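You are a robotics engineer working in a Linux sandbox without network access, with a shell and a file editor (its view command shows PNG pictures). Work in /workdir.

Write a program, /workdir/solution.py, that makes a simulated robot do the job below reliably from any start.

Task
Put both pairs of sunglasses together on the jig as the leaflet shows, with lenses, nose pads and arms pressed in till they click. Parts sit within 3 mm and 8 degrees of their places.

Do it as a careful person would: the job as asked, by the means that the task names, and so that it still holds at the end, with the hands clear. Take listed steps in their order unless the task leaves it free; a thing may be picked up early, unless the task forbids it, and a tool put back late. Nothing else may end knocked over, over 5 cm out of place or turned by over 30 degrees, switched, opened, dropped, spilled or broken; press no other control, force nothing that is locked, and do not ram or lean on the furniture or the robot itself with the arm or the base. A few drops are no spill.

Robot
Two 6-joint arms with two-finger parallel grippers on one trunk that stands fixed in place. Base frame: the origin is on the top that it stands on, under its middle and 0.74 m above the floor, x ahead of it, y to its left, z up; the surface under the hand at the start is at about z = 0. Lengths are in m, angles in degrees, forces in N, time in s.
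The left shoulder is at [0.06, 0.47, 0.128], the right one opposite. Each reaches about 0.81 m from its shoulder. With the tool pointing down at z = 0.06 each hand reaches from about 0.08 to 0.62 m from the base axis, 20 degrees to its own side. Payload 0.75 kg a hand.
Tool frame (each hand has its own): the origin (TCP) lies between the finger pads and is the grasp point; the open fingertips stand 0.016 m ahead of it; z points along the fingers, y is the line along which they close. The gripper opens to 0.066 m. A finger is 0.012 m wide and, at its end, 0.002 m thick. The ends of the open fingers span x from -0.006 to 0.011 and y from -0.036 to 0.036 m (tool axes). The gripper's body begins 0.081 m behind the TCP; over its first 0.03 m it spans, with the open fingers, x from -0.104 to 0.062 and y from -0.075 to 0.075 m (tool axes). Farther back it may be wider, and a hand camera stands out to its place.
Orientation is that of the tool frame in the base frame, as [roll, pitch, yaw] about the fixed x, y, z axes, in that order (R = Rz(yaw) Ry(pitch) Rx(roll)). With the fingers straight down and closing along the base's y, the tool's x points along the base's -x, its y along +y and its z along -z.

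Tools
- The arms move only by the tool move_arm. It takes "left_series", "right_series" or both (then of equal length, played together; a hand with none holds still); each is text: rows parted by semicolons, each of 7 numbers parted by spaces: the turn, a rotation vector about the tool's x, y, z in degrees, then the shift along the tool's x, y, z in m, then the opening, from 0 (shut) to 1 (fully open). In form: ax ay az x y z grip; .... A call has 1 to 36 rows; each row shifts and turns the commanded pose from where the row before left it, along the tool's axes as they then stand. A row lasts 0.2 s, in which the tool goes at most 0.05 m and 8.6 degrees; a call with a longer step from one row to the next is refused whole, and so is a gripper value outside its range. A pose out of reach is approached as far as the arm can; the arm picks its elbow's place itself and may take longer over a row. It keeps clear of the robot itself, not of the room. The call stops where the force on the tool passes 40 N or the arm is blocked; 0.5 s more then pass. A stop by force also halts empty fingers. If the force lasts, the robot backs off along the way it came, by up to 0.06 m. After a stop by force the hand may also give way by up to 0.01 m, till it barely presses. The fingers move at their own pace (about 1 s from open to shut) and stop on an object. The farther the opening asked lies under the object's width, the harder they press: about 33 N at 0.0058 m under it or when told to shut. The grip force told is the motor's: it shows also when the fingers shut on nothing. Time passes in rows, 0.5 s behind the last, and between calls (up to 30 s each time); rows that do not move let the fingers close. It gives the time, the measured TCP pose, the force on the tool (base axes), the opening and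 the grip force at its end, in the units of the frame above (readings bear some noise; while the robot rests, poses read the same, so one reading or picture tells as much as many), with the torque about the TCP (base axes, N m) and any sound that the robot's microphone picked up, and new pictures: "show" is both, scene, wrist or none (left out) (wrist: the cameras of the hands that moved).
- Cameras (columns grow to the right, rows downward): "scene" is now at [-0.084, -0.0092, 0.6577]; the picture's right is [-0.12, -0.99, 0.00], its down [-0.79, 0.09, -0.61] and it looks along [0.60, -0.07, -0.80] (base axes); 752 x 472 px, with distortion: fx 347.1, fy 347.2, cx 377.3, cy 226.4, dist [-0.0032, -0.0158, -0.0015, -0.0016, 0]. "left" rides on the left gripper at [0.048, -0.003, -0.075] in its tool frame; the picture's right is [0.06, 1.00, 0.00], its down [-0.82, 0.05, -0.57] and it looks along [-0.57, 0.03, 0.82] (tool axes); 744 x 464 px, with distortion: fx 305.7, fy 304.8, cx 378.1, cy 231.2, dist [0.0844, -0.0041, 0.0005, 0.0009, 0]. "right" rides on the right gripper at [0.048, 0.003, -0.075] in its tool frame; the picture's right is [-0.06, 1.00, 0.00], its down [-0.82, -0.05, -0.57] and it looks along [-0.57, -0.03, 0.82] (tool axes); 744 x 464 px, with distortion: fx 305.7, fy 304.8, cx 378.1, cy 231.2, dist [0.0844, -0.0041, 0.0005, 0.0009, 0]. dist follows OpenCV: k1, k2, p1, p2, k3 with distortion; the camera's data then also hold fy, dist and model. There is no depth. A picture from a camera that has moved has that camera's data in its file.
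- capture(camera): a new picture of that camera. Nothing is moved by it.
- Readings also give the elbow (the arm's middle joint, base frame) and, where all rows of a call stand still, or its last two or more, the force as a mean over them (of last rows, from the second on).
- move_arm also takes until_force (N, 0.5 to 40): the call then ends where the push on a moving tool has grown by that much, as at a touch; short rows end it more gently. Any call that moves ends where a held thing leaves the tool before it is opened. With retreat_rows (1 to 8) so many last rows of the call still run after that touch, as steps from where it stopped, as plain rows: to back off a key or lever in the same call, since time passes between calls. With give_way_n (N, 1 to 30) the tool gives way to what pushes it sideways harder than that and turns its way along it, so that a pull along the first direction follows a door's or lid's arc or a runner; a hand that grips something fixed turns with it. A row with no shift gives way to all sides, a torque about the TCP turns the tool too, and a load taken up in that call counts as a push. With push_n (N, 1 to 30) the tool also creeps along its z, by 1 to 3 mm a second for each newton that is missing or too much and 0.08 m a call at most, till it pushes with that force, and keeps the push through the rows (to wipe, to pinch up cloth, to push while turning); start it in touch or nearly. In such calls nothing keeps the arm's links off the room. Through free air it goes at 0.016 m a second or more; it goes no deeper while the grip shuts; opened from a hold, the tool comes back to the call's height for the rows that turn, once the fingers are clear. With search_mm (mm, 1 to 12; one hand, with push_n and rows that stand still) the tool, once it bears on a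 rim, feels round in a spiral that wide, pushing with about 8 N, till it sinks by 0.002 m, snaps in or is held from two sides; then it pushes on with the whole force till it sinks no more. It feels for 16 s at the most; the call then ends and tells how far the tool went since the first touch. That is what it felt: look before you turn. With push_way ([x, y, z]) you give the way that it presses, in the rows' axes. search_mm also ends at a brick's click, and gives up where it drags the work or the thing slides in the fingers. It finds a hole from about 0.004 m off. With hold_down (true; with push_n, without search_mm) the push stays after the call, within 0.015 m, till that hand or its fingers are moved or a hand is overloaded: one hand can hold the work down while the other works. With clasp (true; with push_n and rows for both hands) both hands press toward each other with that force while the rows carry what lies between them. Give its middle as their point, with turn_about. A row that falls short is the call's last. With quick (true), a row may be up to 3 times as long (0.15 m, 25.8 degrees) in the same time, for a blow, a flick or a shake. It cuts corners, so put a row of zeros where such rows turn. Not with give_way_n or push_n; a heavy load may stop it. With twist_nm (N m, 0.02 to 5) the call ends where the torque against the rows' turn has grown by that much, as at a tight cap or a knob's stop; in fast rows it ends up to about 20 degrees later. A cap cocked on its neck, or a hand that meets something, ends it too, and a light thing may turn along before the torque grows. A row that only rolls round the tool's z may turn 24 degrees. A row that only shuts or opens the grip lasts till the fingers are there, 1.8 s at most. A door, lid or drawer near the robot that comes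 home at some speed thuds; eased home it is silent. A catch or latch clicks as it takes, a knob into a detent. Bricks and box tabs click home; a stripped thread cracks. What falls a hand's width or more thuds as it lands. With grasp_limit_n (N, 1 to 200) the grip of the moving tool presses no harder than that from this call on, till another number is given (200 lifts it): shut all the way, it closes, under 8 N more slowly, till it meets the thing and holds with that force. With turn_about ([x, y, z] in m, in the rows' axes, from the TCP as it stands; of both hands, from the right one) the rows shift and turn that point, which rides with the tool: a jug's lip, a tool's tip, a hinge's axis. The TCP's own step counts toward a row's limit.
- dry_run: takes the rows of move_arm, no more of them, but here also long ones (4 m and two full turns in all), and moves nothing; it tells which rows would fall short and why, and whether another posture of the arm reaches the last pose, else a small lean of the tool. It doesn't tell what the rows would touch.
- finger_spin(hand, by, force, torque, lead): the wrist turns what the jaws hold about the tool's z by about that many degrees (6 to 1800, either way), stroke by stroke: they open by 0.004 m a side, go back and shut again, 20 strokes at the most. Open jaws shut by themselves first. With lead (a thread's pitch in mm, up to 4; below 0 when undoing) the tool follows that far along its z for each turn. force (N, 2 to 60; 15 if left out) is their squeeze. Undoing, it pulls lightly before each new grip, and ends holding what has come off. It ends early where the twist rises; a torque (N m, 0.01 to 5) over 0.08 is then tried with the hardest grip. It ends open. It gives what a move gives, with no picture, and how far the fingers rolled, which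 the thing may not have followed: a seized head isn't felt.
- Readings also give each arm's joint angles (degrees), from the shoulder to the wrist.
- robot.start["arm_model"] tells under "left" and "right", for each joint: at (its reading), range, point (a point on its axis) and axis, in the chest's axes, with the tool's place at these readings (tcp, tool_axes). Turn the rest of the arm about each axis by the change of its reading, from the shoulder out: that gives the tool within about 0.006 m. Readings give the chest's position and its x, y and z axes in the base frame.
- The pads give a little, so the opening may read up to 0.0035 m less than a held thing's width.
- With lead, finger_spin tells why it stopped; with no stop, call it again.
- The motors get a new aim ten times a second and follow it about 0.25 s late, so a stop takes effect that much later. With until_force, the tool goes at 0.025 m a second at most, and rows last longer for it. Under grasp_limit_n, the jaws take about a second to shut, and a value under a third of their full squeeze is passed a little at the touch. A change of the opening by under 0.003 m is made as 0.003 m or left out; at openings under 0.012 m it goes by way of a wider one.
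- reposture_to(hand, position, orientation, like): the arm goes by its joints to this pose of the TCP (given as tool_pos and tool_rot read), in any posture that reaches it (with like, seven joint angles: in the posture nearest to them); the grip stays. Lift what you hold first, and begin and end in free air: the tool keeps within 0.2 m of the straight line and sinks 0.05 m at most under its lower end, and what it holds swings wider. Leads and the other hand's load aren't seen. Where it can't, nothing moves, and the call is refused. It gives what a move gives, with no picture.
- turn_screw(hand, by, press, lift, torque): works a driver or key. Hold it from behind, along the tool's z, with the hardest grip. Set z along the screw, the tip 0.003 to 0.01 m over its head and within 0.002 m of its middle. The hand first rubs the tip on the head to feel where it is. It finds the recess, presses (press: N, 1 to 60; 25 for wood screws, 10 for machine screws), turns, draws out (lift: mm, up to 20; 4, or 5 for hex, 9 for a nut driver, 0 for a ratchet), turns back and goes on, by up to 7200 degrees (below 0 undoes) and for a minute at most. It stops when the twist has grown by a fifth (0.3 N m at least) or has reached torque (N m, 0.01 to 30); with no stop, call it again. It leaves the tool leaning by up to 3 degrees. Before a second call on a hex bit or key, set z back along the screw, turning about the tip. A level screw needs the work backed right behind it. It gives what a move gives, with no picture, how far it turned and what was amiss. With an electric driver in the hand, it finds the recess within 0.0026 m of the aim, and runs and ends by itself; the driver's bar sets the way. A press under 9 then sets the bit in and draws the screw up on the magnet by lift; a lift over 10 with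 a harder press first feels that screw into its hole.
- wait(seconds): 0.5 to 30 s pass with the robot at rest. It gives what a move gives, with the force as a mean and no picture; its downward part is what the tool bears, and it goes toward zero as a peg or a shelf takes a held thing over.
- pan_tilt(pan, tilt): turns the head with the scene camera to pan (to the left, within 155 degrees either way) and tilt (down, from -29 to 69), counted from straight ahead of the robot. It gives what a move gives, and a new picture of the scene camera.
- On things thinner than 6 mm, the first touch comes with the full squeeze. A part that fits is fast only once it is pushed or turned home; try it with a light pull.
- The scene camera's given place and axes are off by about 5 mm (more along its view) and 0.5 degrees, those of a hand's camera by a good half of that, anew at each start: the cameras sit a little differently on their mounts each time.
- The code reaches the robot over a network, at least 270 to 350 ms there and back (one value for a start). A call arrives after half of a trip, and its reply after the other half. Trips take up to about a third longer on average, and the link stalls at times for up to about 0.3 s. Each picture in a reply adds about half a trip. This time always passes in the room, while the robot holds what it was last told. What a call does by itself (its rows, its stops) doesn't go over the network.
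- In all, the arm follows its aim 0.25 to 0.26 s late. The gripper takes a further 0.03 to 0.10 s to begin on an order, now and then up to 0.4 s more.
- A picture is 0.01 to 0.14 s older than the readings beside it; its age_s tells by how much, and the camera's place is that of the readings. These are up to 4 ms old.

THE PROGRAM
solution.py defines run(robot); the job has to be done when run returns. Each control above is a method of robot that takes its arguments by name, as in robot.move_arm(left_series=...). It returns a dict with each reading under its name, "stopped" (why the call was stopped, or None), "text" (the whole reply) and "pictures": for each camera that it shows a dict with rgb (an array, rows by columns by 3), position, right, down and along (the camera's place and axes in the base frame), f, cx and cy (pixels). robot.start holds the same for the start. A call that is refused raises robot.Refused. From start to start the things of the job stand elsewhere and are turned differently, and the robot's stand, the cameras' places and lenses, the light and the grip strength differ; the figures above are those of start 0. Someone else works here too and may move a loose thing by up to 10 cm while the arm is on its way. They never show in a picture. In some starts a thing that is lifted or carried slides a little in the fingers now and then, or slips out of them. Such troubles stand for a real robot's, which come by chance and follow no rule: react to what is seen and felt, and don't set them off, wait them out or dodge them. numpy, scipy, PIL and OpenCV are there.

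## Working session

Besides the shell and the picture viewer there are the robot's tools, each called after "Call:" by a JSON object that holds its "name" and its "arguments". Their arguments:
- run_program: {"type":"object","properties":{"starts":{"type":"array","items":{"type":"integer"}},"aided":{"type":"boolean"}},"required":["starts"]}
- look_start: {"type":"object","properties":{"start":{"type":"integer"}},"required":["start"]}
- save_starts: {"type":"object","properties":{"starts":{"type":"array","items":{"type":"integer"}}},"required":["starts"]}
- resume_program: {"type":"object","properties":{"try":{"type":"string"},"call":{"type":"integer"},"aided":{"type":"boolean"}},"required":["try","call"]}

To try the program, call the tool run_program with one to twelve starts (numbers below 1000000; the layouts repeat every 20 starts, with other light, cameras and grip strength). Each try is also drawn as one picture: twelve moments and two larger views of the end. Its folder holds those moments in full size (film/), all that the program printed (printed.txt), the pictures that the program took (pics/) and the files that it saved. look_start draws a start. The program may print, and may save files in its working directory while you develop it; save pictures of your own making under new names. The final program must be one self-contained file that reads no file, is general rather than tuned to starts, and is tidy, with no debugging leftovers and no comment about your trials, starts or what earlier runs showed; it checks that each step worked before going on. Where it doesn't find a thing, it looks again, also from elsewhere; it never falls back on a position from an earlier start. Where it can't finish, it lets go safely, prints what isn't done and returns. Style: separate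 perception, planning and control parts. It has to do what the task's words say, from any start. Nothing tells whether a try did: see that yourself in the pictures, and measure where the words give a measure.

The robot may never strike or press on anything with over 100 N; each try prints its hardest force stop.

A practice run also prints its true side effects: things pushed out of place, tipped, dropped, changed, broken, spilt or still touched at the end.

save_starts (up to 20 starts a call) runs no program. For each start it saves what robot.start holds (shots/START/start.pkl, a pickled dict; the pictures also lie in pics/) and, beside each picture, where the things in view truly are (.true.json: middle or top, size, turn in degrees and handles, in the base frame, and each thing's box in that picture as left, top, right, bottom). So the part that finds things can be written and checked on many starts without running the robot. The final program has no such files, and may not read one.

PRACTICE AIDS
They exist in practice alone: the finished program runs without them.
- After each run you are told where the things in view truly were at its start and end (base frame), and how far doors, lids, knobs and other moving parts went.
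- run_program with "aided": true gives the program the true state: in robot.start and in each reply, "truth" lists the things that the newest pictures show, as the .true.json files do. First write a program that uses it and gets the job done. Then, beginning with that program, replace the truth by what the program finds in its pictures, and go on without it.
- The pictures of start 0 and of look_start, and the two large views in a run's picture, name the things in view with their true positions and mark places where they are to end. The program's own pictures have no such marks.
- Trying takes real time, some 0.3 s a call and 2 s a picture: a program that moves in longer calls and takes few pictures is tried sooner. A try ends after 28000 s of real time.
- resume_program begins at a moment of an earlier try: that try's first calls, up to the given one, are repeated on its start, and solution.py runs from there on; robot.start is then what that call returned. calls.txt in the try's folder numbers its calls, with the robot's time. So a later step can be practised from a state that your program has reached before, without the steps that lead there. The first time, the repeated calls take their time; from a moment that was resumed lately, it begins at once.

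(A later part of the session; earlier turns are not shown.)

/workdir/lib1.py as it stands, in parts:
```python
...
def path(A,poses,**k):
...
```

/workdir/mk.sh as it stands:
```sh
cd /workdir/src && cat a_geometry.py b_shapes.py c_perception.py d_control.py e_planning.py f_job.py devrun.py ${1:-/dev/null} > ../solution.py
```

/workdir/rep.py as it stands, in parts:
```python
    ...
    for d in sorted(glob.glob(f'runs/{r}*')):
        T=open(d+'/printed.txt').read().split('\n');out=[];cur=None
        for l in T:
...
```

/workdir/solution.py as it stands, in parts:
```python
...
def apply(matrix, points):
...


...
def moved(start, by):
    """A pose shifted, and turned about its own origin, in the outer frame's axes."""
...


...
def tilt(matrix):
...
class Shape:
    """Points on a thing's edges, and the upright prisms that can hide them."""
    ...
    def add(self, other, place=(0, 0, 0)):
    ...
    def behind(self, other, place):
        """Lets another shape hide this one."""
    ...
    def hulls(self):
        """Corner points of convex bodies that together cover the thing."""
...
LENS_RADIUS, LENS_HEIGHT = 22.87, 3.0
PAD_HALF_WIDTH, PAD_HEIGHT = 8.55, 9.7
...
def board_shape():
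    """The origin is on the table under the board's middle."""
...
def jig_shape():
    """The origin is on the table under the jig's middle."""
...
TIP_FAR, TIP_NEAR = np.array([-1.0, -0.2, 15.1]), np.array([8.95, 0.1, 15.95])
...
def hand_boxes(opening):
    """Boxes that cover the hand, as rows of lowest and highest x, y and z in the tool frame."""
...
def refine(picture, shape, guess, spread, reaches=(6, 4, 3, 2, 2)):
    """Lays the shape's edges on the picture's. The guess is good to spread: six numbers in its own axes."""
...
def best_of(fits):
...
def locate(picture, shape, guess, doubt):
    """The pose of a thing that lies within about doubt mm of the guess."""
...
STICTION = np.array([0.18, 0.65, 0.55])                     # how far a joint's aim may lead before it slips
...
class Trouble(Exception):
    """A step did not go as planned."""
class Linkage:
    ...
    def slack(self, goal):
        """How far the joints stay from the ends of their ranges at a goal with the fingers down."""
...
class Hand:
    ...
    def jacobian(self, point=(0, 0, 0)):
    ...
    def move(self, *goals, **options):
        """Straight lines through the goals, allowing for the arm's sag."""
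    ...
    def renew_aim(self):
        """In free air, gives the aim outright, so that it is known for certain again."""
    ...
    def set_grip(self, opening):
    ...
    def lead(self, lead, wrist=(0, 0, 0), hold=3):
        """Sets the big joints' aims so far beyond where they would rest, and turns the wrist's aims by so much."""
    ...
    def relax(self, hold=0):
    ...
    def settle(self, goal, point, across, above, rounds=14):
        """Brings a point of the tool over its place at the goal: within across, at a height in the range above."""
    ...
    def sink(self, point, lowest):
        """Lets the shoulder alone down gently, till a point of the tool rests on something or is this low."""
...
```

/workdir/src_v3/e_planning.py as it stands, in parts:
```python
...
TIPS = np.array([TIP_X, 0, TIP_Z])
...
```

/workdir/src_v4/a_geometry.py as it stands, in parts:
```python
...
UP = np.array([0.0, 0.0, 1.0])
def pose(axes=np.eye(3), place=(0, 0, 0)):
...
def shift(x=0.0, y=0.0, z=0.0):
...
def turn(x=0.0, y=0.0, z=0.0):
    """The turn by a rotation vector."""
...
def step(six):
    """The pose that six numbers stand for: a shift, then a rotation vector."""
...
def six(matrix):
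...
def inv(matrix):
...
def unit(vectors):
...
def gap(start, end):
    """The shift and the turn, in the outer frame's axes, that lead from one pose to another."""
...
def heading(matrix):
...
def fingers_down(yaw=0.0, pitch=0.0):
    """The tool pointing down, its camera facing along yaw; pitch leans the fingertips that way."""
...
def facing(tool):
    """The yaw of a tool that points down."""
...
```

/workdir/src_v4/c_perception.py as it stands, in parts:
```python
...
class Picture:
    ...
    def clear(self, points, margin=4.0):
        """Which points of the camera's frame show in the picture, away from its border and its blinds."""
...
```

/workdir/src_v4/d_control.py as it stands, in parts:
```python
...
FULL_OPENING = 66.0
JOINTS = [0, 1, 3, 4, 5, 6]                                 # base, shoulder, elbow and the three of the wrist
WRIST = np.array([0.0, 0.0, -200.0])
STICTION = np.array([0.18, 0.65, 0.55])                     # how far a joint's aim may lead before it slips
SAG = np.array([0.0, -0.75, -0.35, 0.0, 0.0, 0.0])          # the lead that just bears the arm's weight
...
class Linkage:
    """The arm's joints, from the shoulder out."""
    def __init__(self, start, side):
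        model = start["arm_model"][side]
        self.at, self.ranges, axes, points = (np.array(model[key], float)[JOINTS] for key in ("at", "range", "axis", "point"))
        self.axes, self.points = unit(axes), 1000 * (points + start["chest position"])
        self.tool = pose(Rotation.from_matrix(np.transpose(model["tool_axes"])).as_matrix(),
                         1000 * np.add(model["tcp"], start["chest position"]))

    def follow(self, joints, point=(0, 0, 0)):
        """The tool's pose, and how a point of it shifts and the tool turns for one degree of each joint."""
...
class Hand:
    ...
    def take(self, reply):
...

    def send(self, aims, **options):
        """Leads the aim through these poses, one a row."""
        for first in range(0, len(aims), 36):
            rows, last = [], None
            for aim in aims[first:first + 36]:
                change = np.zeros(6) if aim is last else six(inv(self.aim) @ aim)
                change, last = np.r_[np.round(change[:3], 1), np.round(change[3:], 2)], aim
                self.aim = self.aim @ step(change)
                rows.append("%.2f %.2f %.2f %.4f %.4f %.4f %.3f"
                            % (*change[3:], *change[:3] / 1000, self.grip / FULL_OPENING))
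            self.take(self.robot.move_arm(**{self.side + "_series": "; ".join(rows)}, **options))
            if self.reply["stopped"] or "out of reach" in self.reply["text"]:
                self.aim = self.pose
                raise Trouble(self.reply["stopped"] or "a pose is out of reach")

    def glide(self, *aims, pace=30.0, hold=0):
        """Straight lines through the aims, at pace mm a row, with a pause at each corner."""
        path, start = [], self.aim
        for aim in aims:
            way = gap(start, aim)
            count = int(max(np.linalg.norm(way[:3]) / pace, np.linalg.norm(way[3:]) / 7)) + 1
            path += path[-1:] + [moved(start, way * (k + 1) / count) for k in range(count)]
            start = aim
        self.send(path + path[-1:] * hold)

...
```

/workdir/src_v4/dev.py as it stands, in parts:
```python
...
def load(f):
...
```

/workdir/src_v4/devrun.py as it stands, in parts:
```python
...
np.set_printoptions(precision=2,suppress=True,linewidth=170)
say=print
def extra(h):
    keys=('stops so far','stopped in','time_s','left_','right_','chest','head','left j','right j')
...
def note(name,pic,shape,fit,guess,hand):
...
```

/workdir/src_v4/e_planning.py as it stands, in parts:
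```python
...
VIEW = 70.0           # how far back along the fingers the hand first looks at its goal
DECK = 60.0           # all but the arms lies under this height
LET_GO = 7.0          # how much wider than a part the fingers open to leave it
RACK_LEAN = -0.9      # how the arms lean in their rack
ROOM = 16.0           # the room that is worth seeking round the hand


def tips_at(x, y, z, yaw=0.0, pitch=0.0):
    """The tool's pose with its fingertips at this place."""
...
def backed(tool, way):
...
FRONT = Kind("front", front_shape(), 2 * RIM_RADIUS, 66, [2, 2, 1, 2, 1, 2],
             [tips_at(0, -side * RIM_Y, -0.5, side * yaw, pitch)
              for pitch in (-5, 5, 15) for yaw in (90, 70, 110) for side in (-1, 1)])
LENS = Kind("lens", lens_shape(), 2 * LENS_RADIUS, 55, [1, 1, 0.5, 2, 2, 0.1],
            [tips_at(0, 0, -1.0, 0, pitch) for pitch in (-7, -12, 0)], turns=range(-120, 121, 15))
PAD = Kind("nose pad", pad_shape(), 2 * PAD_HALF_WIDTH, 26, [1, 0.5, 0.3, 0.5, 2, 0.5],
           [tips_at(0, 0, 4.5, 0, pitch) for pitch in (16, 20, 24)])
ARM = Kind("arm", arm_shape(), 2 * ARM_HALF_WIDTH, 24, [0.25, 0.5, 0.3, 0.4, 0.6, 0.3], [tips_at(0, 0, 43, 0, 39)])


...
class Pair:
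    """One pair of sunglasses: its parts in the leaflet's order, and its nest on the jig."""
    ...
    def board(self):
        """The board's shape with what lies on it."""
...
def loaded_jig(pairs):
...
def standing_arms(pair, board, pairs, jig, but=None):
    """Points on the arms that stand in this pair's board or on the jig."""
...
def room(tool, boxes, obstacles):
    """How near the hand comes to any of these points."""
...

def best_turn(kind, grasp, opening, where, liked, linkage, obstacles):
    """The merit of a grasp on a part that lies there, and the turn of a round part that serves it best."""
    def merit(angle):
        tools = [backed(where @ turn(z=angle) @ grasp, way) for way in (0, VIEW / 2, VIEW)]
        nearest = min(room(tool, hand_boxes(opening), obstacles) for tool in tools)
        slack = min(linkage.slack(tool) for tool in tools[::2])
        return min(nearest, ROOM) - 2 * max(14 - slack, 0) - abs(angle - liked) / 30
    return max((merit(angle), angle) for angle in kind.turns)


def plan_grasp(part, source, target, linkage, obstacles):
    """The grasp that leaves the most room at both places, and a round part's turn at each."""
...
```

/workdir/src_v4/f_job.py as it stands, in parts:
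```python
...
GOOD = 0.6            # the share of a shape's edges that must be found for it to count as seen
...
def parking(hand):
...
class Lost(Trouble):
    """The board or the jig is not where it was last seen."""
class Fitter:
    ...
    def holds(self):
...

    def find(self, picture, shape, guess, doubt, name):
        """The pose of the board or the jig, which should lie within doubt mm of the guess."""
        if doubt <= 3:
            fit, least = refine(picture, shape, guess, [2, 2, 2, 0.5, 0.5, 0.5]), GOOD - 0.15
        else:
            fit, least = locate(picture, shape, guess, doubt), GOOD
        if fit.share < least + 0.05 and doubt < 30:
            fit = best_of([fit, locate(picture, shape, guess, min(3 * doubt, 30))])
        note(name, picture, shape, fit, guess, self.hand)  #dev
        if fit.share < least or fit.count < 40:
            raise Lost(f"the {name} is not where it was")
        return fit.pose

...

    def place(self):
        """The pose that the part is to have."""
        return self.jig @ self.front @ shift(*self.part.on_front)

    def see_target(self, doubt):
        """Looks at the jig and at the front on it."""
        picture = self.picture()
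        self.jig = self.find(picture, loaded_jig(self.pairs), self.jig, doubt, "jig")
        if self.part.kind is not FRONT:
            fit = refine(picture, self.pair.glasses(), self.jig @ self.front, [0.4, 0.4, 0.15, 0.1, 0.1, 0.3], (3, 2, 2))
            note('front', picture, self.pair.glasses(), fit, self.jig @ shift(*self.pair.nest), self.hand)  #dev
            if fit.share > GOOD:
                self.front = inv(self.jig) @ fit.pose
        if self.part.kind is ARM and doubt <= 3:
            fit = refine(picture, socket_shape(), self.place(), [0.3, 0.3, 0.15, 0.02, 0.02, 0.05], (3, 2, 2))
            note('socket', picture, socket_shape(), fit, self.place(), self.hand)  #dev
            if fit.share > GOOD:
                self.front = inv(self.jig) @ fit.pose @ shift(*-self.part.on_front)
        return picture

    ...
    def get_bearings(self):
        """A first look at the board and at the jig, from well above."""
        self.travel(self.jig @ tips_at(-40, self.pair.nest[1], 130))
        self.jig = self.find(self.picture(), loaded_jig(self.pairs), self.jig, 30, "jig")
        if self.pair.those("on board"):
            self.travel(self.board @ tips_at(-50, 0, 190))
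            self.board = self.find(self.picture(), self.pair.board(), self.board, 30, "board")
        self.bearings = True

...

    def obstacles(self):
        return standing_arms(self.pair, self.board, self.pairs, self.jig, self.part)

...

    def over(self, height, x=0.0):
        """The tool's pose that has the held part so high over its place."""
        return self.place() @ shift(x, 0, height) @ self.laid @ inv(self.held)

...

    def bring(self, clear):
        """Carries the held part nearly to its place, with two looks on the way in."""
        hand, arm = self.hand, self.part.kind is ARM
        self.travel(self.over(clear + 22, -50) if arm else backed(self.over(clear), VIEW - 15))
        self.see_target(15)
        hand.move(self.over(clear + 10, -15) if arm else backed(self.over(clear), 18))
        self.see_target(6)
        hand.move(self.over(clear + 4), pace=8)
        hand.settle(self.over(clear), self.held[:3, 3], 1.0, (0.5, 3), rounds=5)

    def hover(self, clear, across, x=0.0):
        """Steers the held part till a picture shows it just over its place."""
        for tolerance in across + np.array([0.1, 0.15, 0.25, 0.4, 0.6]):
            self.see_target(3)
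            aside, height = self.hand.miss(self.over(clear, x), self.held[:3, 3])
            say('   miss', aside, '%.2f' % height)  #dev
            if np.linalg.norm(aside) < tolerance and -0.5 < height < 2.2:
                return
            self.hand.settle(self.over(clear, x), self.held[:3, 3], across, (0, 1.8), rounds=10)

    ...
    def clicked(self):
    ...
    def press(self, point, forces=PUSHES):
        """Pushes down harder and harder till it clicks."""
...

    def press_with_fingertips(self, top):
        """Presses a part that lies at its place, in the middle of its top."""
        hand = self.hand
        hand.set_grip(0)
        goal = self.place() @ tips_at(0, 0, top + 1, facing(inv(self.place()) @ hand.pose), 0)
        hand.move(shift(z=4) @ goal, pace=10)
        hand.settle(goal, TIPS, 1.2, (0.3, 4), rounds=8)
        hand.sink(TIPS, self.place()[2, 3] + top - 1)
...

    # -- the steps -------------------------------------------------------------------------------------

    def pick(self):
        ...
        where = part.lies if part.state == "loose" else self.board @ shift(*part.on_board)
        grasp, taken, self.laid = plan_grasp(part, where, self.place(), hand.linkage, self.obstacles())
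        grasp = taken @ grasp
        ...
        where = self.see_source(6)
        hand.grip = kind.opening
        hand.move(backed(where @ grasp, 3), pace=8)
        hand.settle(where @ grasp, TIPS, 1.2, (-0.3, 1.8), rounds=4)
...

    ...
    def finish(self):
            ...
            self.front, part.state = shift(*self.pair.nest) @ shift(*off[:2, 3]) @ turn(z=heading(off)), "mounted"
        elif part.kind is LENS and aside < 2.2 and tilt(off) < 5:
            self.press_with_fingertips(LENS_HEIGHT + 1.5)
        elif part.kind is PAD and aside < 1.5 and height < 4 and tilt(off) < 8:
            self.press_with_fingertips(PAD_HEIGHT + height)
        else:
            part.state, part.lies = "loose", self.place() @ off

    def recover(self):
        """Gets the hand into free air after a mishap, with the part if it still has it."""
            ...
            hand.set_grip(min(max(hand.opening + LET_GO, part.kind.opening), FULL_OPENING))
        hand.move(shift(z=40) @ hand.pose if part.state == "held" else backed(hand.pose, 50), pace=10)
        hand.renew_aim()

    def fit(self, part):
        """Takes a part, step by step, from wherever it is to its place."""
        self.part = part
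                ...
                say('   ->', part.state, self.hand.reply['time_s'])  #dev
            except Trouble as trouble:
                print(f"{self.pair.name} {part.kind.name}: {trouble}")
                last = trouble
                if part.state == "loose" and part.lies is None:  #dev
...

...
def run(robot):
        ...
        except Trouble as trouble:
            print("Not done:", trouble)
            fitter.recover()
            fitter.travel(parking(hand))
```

```bash
cd /workdir && python - <<'E'
import re
p='src/d_control.py';s=open(p).read()
s=s.replace('''        self.axes, self.points = unit(axes), 1000 * (points + start["chest position"])
''','''        self.axes, self.points = unit(axes), 1000 * (points + start["chest position"])
        self.ranges[2, 0] = STRAIGHTEST
''')
s=s.replace('''WRIST = np.array([0.0, 0.0, -200.0])
''','''STRAIGHTEST = 28.0                                          # an elbow straighter than this steers the hand badly
WRIST = np.array([0.0, 0.0, -200.0])
''')
s=s.replace('''    def send(self, aims, **options):
        """Leads the aim through these poses, one a row."""
        for first in range(0, len(aims), 36):
            rows, last = [], None
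            for aim in aims[first:first + 36]:
                change = np.zeros(6) if aim is last else six(inv(self.aim) @ aim)
                change, last = np.r_[np.round(change[:3], 1), np.round(change[3:], 2)], aim
                self.aim = self.aim @ step(change)
                rows.append("%.2f %.2f %.2f %.4f %.4f %.4f %.3f"
                            % (*change[3:], *change[:3] / 1000, self.grip / FULL_OPENING))
            self.take(self.robot.move_arm(**{self.side + "_series": "; ".join(rows)}, **options))
''','''    def series(self, aims):
        """The rows that lead the aim through these poses, and where they leave it."""
        rows, now, last = [], self.aim, None
        for aim in aims:
            change = np.zeros(6) if aim is last else six(inv(now) @ aim)
            change, last = np.r_[np.round(change[:3], 1), np.round(change[3:], 2)], aim
            now = now @ step(change)
            rows.append("%.2f %.2f %.2f %.4f %.4f %.4f %.3f" % (*change[3:], *change[:3] / 1000, self.grip / FULL_OPENING))
        return {self.side + "_series": "; ".join(rows)}, now

    def reaches(self, goal):
        """Whether the hand can come down to a goal with some room left to the robot's own body."""
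        inward = unit((self.linkage.points[0] - goal[:3, 3]) * [1, 1, 0])
        aims = [pose(fingers_down()[:3, :3], [*place[:2, 3], 170]) for place in (self.aim, goal)]
        rows, _ = self.series(aims + [shift(z=100) @ goal, shift(*8 * inward - 5 * UP) @ goal])
        return "robot's body" not in self.robot.dry_run(**rows)["text"]

    def send(self, aims, **options):
        """Leads the aim through these poses, one a row."""
        for first in range(0, len(aims), 36):
            rows, self.aim = self.series(aims[first:first + 36])
            self.take(self.robot.move_arm(**rows, **options))
''')
s=s.replace('''            path += path[-1:] + [moved''','''            path += 2 * path[-1:] + [moved''')
open(p,'w').write(s)
E
cat > t.py <<'E'
for _f in ['a_geometry','b_shapes','c_perception','d_control','e_planning','dev']: exec(open(f'/workdir/src/{_f}.py').read())
say=lambda *a:None
lay=pickle.load(open('lay.pkl','rb'));st=pickle.load(open('shots/0/start.pkl','rb'))
LK={s:Linkage(st,s) for s in('left','right')}
def elbow(L,goal):
    x, y = goal[:2, 3] - L.points[0, :2];base = np.degrees(np.arctan2(y, x))
    j = np.array([base * L.axes[0, 2], 10, 80, 0, 90, (base - facing(goal)) * L.axes[0, 2]])
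    for _ in range(30):
        tool, J = L.follow(j);c = np.linalg.solve(J, gap(tool, goal))
        if np.abs(c).max() < .1: return j[2]
        j = j + c / max(np.abs(c).max() / 25, 1)
    return -1
import time
for k in (0,4,6,8,11,14,18):
    jig,*bs=[shift(*m[:2,3])@turn(z=heading(m)) for m in lay[k]]
    pairs=[Pair('t',0,1),Pair('c',0,-1)];out=[]
    for pair,b,s in zip(pairs,bs,LK):
        for part in pair.parts:
            src=b@shift(*part.on_board);tg=jig@shift(*pair.nest+part.on_front);ob=standing_arms(pair,b,pairs,jig,part)
            g,tk,ld=plan_grasp(part,src,tg,LK[s],ob)
            out.append('%s %d/%d e%d'%(part.kind.name[0],facing(ld@g),np.degrees(np.arcsin(np.clip((inv(turn(z=facing(g)))@g)[0,2],-1,1))),elbow(LK[s],tg@ld@g)))
            part.state='mounted'
    print(k,' | '.join(out))
E
python t.py
```

```text
0 f -89/-4 e85 | l 89/-12 e86 | l -89/-12 e78 | n 0/24 e94 | a 0/39 e82 | a 0/39 e114 | f -89/-4 e76 | l -89/-12 e83 | l 119/-12 e82 | n 0/24 e92 | a 0/39 e79 | a 0/39 e111
4 f -89/-4 e77 | l 75/-12 e77 | l -89/-12 e68 | n 0/24 e79 | a 0/39 e54 | a 0/39 e99 | f -89/-4 e120 | l -89/-12 e125 | l 119/-12 e123 | n 0/24 e128 | a 0/39 e115 | a 0/39 e142
6 f -89/-4 e55 | l 89/-12 e57 | l 14/-12 e56 | n 0/24 e67 | a 0/39 e44 | a 0/39 e92 | f -89/-4 e99 | l -89/-12 e104 | l 119/-12 e103 | n 0/24 e113 | a 0/39 e104 | a 0/39 e130
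8 f -109/-4 e56 | l 89/-12 e56 | l 29/-12 e60 | n 0/24 e66 | a 0/39 e44 | a 0/39 e91 | f -89/-4 e97 | l -89/-12 e102 | l 119/-12 e102 | n 0/24 e112 | a 0/39 e103 | a 0/39 e128
11 f -89/-4 e105 | l 89/-12 e106 | l -89/-12 e100 | n 0/24 e115 | a 0/39 e107 | a 0/39 e132 | f 89/5 e64 | l -89/-12 e51 | l -29/-12 e57 | n 0/24 e61 | a 0/39 e33 | a 0/39 e88
14 f -109/-4 e57 | l 89/-12 e56 | l 14/-12 e56 | n 0/24 e65 | a 0/39 e41 | a 0/39 e91 | f -89/-4 e101 | l -89/-12 e105 | l 119/-12 e105 | n 0/24 e114 | a 0/39 e106 | a 0/39 e131
18 f -89/-4 e70 | l 89/-12 e72 | l -89/-12 e62 | n 0/24 e81 | a 0/39 e65 | a 0/39 e102 | f -89/-4 e88 | l -89/-12 e93 | l 119/-12 e93 | n 0/24 e102 | a 0/39 e92 | a 0/39 e121
```

```bash
cd /workdir && cat >> t.py <<'E'
for k,s,y in((11,'right',-85+65.55),(14,'left',85-65.55),(8,'left',85-65.55)):
    jig=shift(*lay[k][0][:2,3]);print(k,[round(elbow(LK[s],jig@shift(13,y,33.5)@tips_at(0,0,43,0,p))) for p in(39,43,46,50,55)],[round(elbow(LK[s],jig@shift(13-50,y,33.5+30)@tips_at(0,0,43,0,p))) for p in(39,43,46,50,55)])
E
sed -i 's/^for k in (0,4,6,8,11,14,18)/for k in ()/' t.py; python t.py
```

```text
11 [34, 38, 41, 44, 47] [39, 42, 44, 47, 50]
14 [42, 45, 47, 50, 53] [45, 48, 50, 52, 55]
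8 [44, 47, 49, 52, 55] [48, 51, 52, 55, 57]
```

```bash
cd /workdir && python - <<'E'
p='src/e_planning.py';s=open(p).read()
s=s.replace('''ROOM = 16.0           # the room that is worth seeking round the hand
''','''ROOM = 16.0           # the room that is worth seeking round the hand near a goal that it has seen
BLIND = 28.0          # and the room that it needs till then
''')
s=s.replace('''[tips_at(0, 0, 43, 0, 39)])''','''
           [tips_at(0, 0, 43, 0, pitch) for pitch in (39, 47)])''').replace("0.6, 0.3], \n","0.6, 0.3],\n")
s=s.replace('''for pitch in (-5, 5, 15) for yaw in (90, 70, 110)''','''for pitch in (-5, 5, 15, 25) for yaw in (90, 70, 110)''')
i=s.index('def best_turn')
s=s[:i]+'''def standoff(tool, least, boxes, obstacles):
    """How far back along the fingers the hand has room to go before it has seen its goal."""
    return max(least + np.arange(0, 121, 20), key=lambda way: min(room(backed(tool, way), boxes, obstacles), BLIND) - way / 40)


def merit(tool, opening, linkage, obstacles):
    """How well the hand can come to a goal: by the room round it and by the slack in its joints."""
    tools = [backed(tool, way) for way in (0, VIEW / 2, VIEW, 1.7 * VIEW)]
    nearest = min(room(tool, hand_boxes(opening), obstacles) for tool in tools)
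    return min(nearest, ROOM) - 2 * max(14 - min(linkage.slack(tool) for tool in tools[:3:2]), 0)


def plan_grasps(part, source, target, linkage, obstacles):
    """The ways to take a part, best first: the grasp, and a round part's turn where it is taken and where it is laid."""
    kind, plans = part.kind, []
    liked = 90 * np.sign(part.on_front[1]) * (kind is LENS)         # so that the camera faces the middle
    for rank, grasp in enumerate(kind.grasps):
        laying, laid = max((merit(target @ turn(z=angle) @ grasp, kind.width + LET_GO, linkage, obstacles)
                            - abs(angle + liked) / 30, angle) for angle in kind.turns if abs(angle - liked) > 0 or True
                           if kind is not LENS or abs(angle) >= 60)
        for taken in kind.turns:
            taking = merit(source @ turn(z=taken) @ grasp, kind.opening, linkage, obstacles) - abs(taken - liked) / 30
            plans.append((min(taking, laying) + 0.2 * max(taking, laying) - 0.2 * rank, rank, taken, laid))
    plans.sort(reverse=True)
    say('   plan', np.array(plans[0]))  #dev
    return [(kind.grasps[rank], turn(z=taken), turn(z=laid)) for _, rank, taken, laid in plans]


def plan_way(start, goal, boxes, linkage, obstacles):
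    """The corners of a low way that keeps clear: back along the fingers, across (round the near side if need be) and in."""
    def raised(tool, lift):
        corners = boxes[:, [[x, y, z] for x in (0, 1) for y in (2, 3) for z in (4, 5)]]
        return backed(tool, max(DECK + lift - apply(tool, corners)[..., 2].min(), 0) / -tool[2, 2])

    def spare(corners):
        """The least room beyond what is needed, which grows as the hand leaves the place that it has seen."""
        least, gone = 0.0, 0.0
        for a, b in zip(corners, corners[1:]):
            way = gap(a, b)
            length = np.linalg.norm(way[:3]) + 2 * np.linalg.norm(way[3:])
            for share in np.linspace(0, 1, int(length / 12) + 2):
                needed = min(first_room + 0.15 * (gone + share * length), last_room)
                least = min(least, room(moved(a, share * way), boxes, obstacles) - needed)
            gone += length
        return least

    first_room, last_room = min(room(start, boxes, obstacles) - 4, 8), min(room(goal, boxes, obstacles), BLIND + 4)
    ways = []
    for lift, back in sorted(((lift, back) for lift in (0, 30, 70, 110, 150) for back in (0, 60, 120)), key=lambda way: 2 * way[0] + way[1]):
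        first, last = raised(start, lift), raised(goal, lift)
        middle = shift(*(first[:3, 3] + last[:3, 3]) / 2 - [back, 0, 0]) @ fingers_down((facing(first) + facing(last)) / 2)
        middle = middle @ turn(y=np.degrees(np.arcsin((first[2, 0] + last[2, 0]) / 2)))
        corners = [start, first, middle, last, goal]
        cramp = max(8 - min(linkage.slack(corner) for corner in corners[1:4]), 0)
        ways.append((spare(corners) - cramp, -len(ways), corners))
        if ways[-1][0] > -1.5:
            break
    corners = max(ways, key=lambda way: way[:2])[2]
    if len(ways) > 1: say('   way', len(ways), '%.0f' % max(w[0] for w in ways))  #dev
    return [corner for corner, before in zip(corners[1:], corners) if not np.allclose(corner, before)]


'''
s=s.replace(''' for angle in kind.turns if abs(angle - liked) > 0 or True
                           if kind is not LENS or abs(angle) >= 60)''',''' for angle in kind.turns if kind is not LENS or abs(angle) >= 60)''')
open(p,'w').write(s)

p='src/f_job.py';s=open(p).read()
a=s.index('    def find(self');b=s.index('    def place(self)')
s=s[:a]+'''    def find(self, picture, shapes, guess, doubt, name):
        """The pose of the board or the jig, within doubt mm of the guess: with its load, or else bare."""
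        for shape in shapes:
            fit = locate(picture, shape, guess, max(doubt, 4))
            if fit.share < GOOD + 0.1 and doubt < 30:
                fit = best_of([fit, locate(picture, shape, guess, min(3 * doubt, 30))])
            note(name, picture, shape, fit, guess, self.hand)  #dev
            if fit.share > GOOD - 0.1 * (doubt <= 3) and fit.count >= 40:
                return fit.pose
        raise Lost(f"the {name} is not where it was")

    def see_board(self, picture, doubt):
        self.board = self.find(picture, (self.pair.board(), board_shape()), self.board, doubt, "board")

    def see_jig(self, picture, doubt):
        self.jig = self.find(picture, (loaded_jig(self.pairs), jig_shape()), self.jig, doubt, "jig")

    def see_source(self, doubt):
        """Looks at the part that is to be picked up, and gives its pose."""
        picture, part = self.picture(), self.part
        if part.state == "on board":
            self.see_board(picture, doubt)
            shape = Shape().add(part.kind.shape).behind(board_shape(), -part.on_board)
            spread = [2, 2, 0.2, 0.2, 0.2, 2] if part.kind in (FRONT, LENS) else [0.3, 0.3, 0.1, 0.3, 0.25, 1]
            guess = self.board @ shift(*part.on_board) @ turn(y=RACK_LEAN * (part.kind is ARM))
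            fit = refine(picture, shape, guess, spread)
            note('part', picture, shape, fit, guess, self.hand)  #dev
            if fit.share > GOOD:
                return fit.pose
            part.state, part.lies, doubt = "loose", guess, 15
        fit = locate(picture, part.kind.shape, part.lies, max(doubt, 4))
        note('loose', picture, part.kind.shape, fit, part.lies, self.hand)  #dev
        part.lies = fit.pose if fit.share > GOOD else None
        if part.lies is None:
            raise Trouble(f"the {part.kind.name} is not where it was")
        return fit.pose

'''+s[b:]
s=s.replace('''        self.jig = self.find(picture, loaded_jig(self.pairs), self.jig, doubt, "jig")
        if self.part.kind is not FRONT''','''        self.see_jig(picture, doubt)
        if self.part.kind is not FRONT''')
s=s.replace('''        self.jig = self.find(self.picture(), loaded_jig(self.pairs), self.jig, 30, "jig")''','''        self.see_jig(self.picture(), 30)''')
s=s.replace('''            self.board = self.find(self.picture(), self.pair.board(), self.board, 30, "board")''','''            self.see_board(self.picture(), 30)''')
a=s.index('    def obstacles(self)');b=s.index('    def over(self')
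s=s[:a]+'''    def obstacles(self, but=None):
        return standing_arms(self.pair, self.board, self.pairs, self.jig, but)

    def boxes(self):
        """Boxes that cover the hand and what it holds."""
        if not (self.part and self.part.state == "held"):
            return hand_boxes(self.hand.grip)
        points = apply(self.held, np.vstack(self.part.kind.shape.hulls()))
        return np.vstack([hand_boxes(self.part.kind.width), np.c_[points.min(0), points.max(0)].ravel()])

    def travel(self, goal):
        self.hand.move(*plan_way(self.hand.pose, goal, self.boxes(), self.hand.linkage, self.obstacles()))

    def approach(self, goal, look, ways):
        """Comes in along the fingers to a goal, with a look from each of these distances; a look gives the goal anew."""
        first = standoff(goal, ways[0], self.boxes(), self.obstacles(self.part))
        self.travel(backed(goal, first))
        goal = look(15)
        for way in ways[first < ways[0] + 30:]:
            self.hand.move(backed(goal, way))
            goal = look(6)
        return goal

'''+s[b:]
a=s.index('    def bring(self');b=s.index('    def hover(self')
s=s[:a]+'''    def bring(self, clear):
        """Carries the held part nearly to its place, with looks on the way in."""
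        def look(doubt):
            self.see_target(doubt)
            return self.over(clear)

        if self.part.kind is ARM:
            self.travel(self.over(clear + 22, -50))
            look(15)
            self.hand.move(self.over(clear + 10, -15))
            look(6)
        else:
            self.approach(self.over(clear), look, (VIEW - 15, 18))
        self.hand.move(self.over(clear + 4), pace=8)
        self.hand.settle(self.over(clear), self.held[:3, 3], 1.0, (0.5, 3), rounds=5)

'''+s[b:]
a=s.index('    def press_with_fingertips(self');b=s.index('    # -- the steps')
s=s[:a]+'''    def touch(self, spot):
        """Shuts the fingers and sets their lowest corner down on a spot. Gives that corner."""
        hand = self.hand
        hand.set_grip(0)
        drop = hand.pose[2, :3] @ (TIP_NEAR - TIP_FAR)
        corner = TIPS + (TIP_FAR - TIP_NEAR) * [1, 0, 1] * np.clip(drop / 2, -0.5, 0.5)
        goal = pose(hand.pose[:3, :3], spot + UP) @ shift(*-corner)
        hand.move(shift(z=4) @ goal, pace=10)
        hand.settle(goal, corner, 1.2, (0.3, 4), rounds=8)
        hand.sink(corner, spot[2] - 1.5)
        return corner

    def press_with_fingertips(self, spot):
        self.press(self.touch(spot))
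        if self.clicked():
            self.part.state = "mounted"
        self.hand.relax()
        self.hand.move(backed(self.hand.pose, 30), pace=10)

    def drag(self, spot, way):
        """Slides a flat part along this way, with the fingertips resting on it."""
        hand = self.hand
        corner = self.touch(spot)
        goal = apply(hand.pose, corner) + way
        for _ in range(6):
            miss = (goal - apply(hand.pose, corner)) * [1, 1, 0]
            if np.linalg.norm(miss) < 0.5:
                break
            need = np.linalg.solve(hand.jacobian(corner)[:3, :3], miss)
            hand.lead(need + np.sign(need) * STICTION * [1, 0, 1] + [0, STICTION[1] + 0.2, 0])
        hand.relax()
        hand.move(backed(hand.pose, 30), pace=10)

'''+s[b:]
a=s.index('        grasp, taken, self.laid = plan_grasp');b=s.index('        hand.grip = kind.opening\n')
s=s[:a]+'''        plans = plan_grasps(part, where, self.place(), hand.linkage, self.obstacles(part))
        grasp, taken, self.laid = next((plan for plan in plans if hand.reaches(where @ plan[1] @ plan[0])), plans[0])
        grasp = taken @ grasp
        hand.grip = max(kind.opening, 40)
        where = self.approach(where @ grasp, lambda doubt: self.see_source(doubt) @ grasp, (VIEW, 24)) @ inv(grasp)
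'''+s[b:]
s=s.replace('''        elif part.kind is LENS and aside < 2.2 and tilt(off) < 5:
            self.press_with_fingertips(LENS_HEIGHT + 1.5)
        elif part.kind is PAD and aside < 1.5 and height < 4 and tilt(off) < 8:
            self.press_with_fingertips(PAD_HEIGHT + height)
''','''        elif part.kind is LENS and aside < 1.9 and tilt(off) < 3:
            self.press_with_fingertips(apply(self.place(), (LENS_HEIGHT + 1.5) * UP))
        elif part.kind is LENS and aside < 15 and tilt(off) < 10:
            self.drag(apply(self.place() @ off, LENS_HEIGHT * UP), -self.place()[:3, :2] @ off[:2, 3])
        elif part.kind is PAD and aside < 1.5 and height < 4 and tilt(off) < 8:
            self.press_with_fingertips(apply(self.place(), (PAD_HEIGHT + height) * UP))
''')
s=s.replace('''        hand.move(shift(z=40) @ hand.pose if part.state == "held" else backed(hand.pose, 50), pace=10)
        hand.renew_aim()''','''        try:
            hand.move(shift(z=40) @ hand.pose if part.state == "held" else backed(hand.pose, 50), pace=10)
        except Trouble:
            pass                            # it got as far as it could
        hand.renew_aim()''')
s=s.replace('''            except Trouble as trouble:
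                print(f"{self.pair.name} {part.kind.name}: {trouble}")
''','''            except Trouble as trouble:
                say(f"{self.pair.name} {part.kind.name}: {trouble}")  #dev
''')
s=s.replace('''            print("Not done:", trouble)
            fitter.recover()
            fitter.travel(parking(hand))
''','''            print("Not done:", trouble)
            fitter.recover()
            fitter.travel(parking(hand))
    print(' '.join(p.state[0] for pair in pairs for p in pair.parts))  #dev
''')
open(p,'w').write(s)
p='src/devrun.py';s=open(p).read()
s=s.replace('say=print\n','''def say(*a):
    with open('dev.txt','a') as f: print(*a,file=f)
''')
open(p,'w').write(s)
E
sed -i "s#/printed.txt#/dev.txt#" rep.py; sh mk.sh; sed -n '/def plan_grasps/,/return \[(kind/p' solution.py; python -c "import solution"
```

```text
def plan_grasps(part, source, target, linkage, obstacles):
    """The ways to take a part, best first: the grasp, and a round part's turn where it is taken and where it is laid."""
    kind, plans = part.kind, []
    liked = 90 * np.sign(part.on_front[1]) * (kind is LENS)         # so that the camera faces the middle
    for rank, grasp in enumerate(kind.grasps):
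        laying, laid = max((merit(target @ turn(z=angle) @ grasp, kind.width + LET_GO, linkage, obstacles)
                            - abs(angle + liked) / 30, angle) for angle in kind.turns if kind is not LENS or abs(angle) >= 60)
        for taken in kind.turns:
            taking = merit(source @ turn(z=taken) @ grasp, kind.opening, linkage, obstacles) - abs(taken - liked) / 30
            plans.append((min(taking, laying) + 0.2 * max(taking, laying) - 0.2 * rank, rank, taken, laid))
    plans.sort(reverse=True)
    say('   plan', np.array(plans[0]))  #dev
    return [(kind.grasps[rank], turn(z=taken), turn(z=laid)) for _, rank, taken, laid in plans]
```

```bash
cd /workdir && sed -i 's/first = standoff(goal, ways\[0\], self.boxes(), self.obstacles(self.part))/first = standoff(goal, ways[0], self.boxes(), self.obstacles())/' src/f_job.py && cat > t.py <<'E'
import sys,time
for _f in ['a_geometry','b_shapes','c_perception','d_control','e_planning','dev']: exec(open(f'/workdir/src/{_f}.py').read())
msg=[]
say=lambda *a:msg.append(a)
lay=pickle.load(open('lay.pkl','rb'));st=pickle.load(open('shots/0/start.pkl','rb'))
LK={s:Linkage(st,s) for s in('left','right')}
def hb(kind,held):
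    p=apply(held,np.vstack(kind.shape.hulls()));return np.vstack([hand_boxes(kind.width),np.c_[p.min(0),p.max(0)].ravel()])
def way(a,b,bx,L,ob):
    msg.clear();c=[a]+plan_way(a,b,bx,L,ob)
    r=min(room(moved(p,s*gap(p,q)),bx,ob) for p,q in list(zip(c,c[1:]))[1:] for s in np.linspace(0,1,25)) if len(c)>2 else -1
    return 'r%d z%d%s'%(min(r,99),max(p[2,3] for p in c),'(%s,%s)'%msg[0][1:] if msg else '')
for k in map(int,sys.argv[1:]):
    t0=time.time();jig,*bs=[shift(*m[:2,3])@turn(z=heading(m)) for m in lay[k]]
    pairs=[Pair('t',0,1),Pair('c',0,-1)]
    print('layout',k)
    for pair,b,s in zip(pairs,bs,LK):
        cur=b@tips_at(-50,0,190);L=LK[s];out=[]
        for part in pair.parts:
            kind=part.kind;src=b@shift(*part.on_board);tg=jig@shift(*pair.nest+part.on_front);ob=lambda but=None:standing_arms(pair,b,pairs,jig,but)
            g,tk,ld=plan_grasps(part,src,tg,L,ob(part))[0];m=msg[-1][1][0]
            bx=hand_boxes(max(kind.opening,40));goal=src@tk@g;f=standoff(goal,70,bx,ob())
            w1=way(cur,backed(goal,f),bx,L,ob())
            part.state='held';bx=hb(kind,inv(g));cur=backed(shift(z=42 if kind is ARM else 14)@goal,10 if kind is ARM else 45)
            goal=tg@ld@g
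            if kind is ARM: f2=0;v=tg@shift(-50,0,30)@g
            else: f2=standoff(goal,55,bx,ob());v=backed(goal,f2)
            w2=way(cur,v,bx,L,ob());part.state='mounted';cur=backed(goal,50 if kind is ARM else 30)
            out.append('%s m%d y%d/%d f%d %s f%d %s'%(kind.name[0],m,facing(tk@g),facing(ld@g),f,w1,f2,w2))
        print('   '+' | '.join(out))
    print('%.0fs'%(time.time()-t0))
E
python t.py 2 8 11 14
```

```text
layout 2
   f m19 y-89/-89 f70 r35 z205 f55 r55 z99(2,0) | l m13 y-105/89 f70 r27 z103(2,0) f55 r44 z99 | l m13 y105/-89 f70 r27 z185(11,0) f55 r35 z192(11,0) | n m14 y0/0 f70 r40 z104(2,0) f55 r49 z105 | a m19 y0/0 f70 r32 z114 f0 r44 z120 | a m19 y0/0 f70 r27 z124(2,-1) f0 r86 z121
   f m19 y-89/-89 f70 r35 z205 f95 r37 z139 | l m13 y105/-89 f70 r20 z103 f55 r39 z99 | l m13 y-105/119 f70 r27 z185(11,0) f55 r30 z192(11,0) | n m14 y0/0 f70 r30 z104(2,0) f55 r34 z105 | a m16 y0/0 f70 r33 z114 f0 r33 z120 | a m19 y0/0 f70 r27 z124(2,-1) f0 r86 z121
5s
layout 8
   f m18 y-109/-109 f70 r39 z205 f55 r99 z99 | l m13 y-105/89 f70 r27 z103 f55 r81 z99 | l m10 y89/59 f110 r29 z185(9,0) f55 r81 z99(4,0) | n m14 y0/0 f70 r50 z104 f55 r99 z105 | a m19 y0/0 f70 r40 z114 f0 r44 z120 | a m19 y0/0 f70 r28 z124 f0 r86 z121
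   f m19 y-89/-89 f70 r35 z205 f95 r39 z139(2,0) | l m13 y105/-89 f70 r20 z103 f55 r39 z99 | l m13 y-105/119 f70 r27 z185(11,0) f55 r30 z192(11,0) | n m14 y0/0 f70 r30 z104(4,0) f55 r34 z105 | a m16 y0/0 f70 r40 z114(2,0) f0 r33 z120 | a m19 y0/0 f70 r28 z124(4,0) f0 r86 z121
5s
layout 11
   f m19 y-89/-89 f70 r35 z205 f55 r47 z99(2,0) | l m13 y-105/89 f70 r27 z103(2,-0) f55 r54 z99(2,0) | l m13 y105/-89 f70 r27 z225(12,0) f55 r61 z232(12,0) | n m14 y0/0 f70 r50 z104(4,0) f55 r80 z105(2,0) | a m19 y0/0 f70 r36 z114(2,0) f0 r44 z120 | a m19 y0/0 f70 r28 z148(8,0) f0 r86 z121
   f m17 y89/89 f70 r34 z205 f55 r30 z117(7,-1) | l m13 y105/-89 f70 r27 z103(4,-0) f55 r39 z99(2,0) | l m12 y-105/-59 f70 r27 z185(13,0) f55 r61 z232(12,0) | n m14 y0/0 f70 r34 z104(4,0) f55 r34 z105(2,0) | a m15 y0/0 f70 r40 z114(4,0) f0 r33 z120 | a m19 y0/0 f70 r28 z148(8,0) f0 r86 z121
6s
layout 14
   f m18 y-109/-109 f70 r39 z205 f55 r45 z99(2,0) | l m13 y-105/89 f70 r27 z103(2,0) f55 r50 z99 | l m12 y105/59 f70 r27 z185(11,0) f55 r61 z232(12,0) | n m14 y0/0 f70 r32 z104(2,0) f55 r43 z105 | a m19 y0/0 f70 r40 z114(2,0) f0 r44 z120 | a m19 y0/0 f70 r28 z124(4,-0) f0 r86 z121
   f m19 y-89/-89 f70 r35 z205 f95 r31 z139 | l m13 y105/-89 f70 r20 z103 f55 r39 z99 | l m13 y-105/119 f70 r27 z185(11,0) f55 r30 z192(11,0) | n m14 y0/0 f70 r30 z104(2,0) f55 r34 z105 | a m16 y0/0 f70 r39 z114(2,0) f0 r33 z120 | a m19 y0/0 f70 r28 z124(4,-0) f0 r86 z121
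5s
```

```bash
cd /workdir && sh mk.sh && python -c "import solution"
```

```text
(no output)
```

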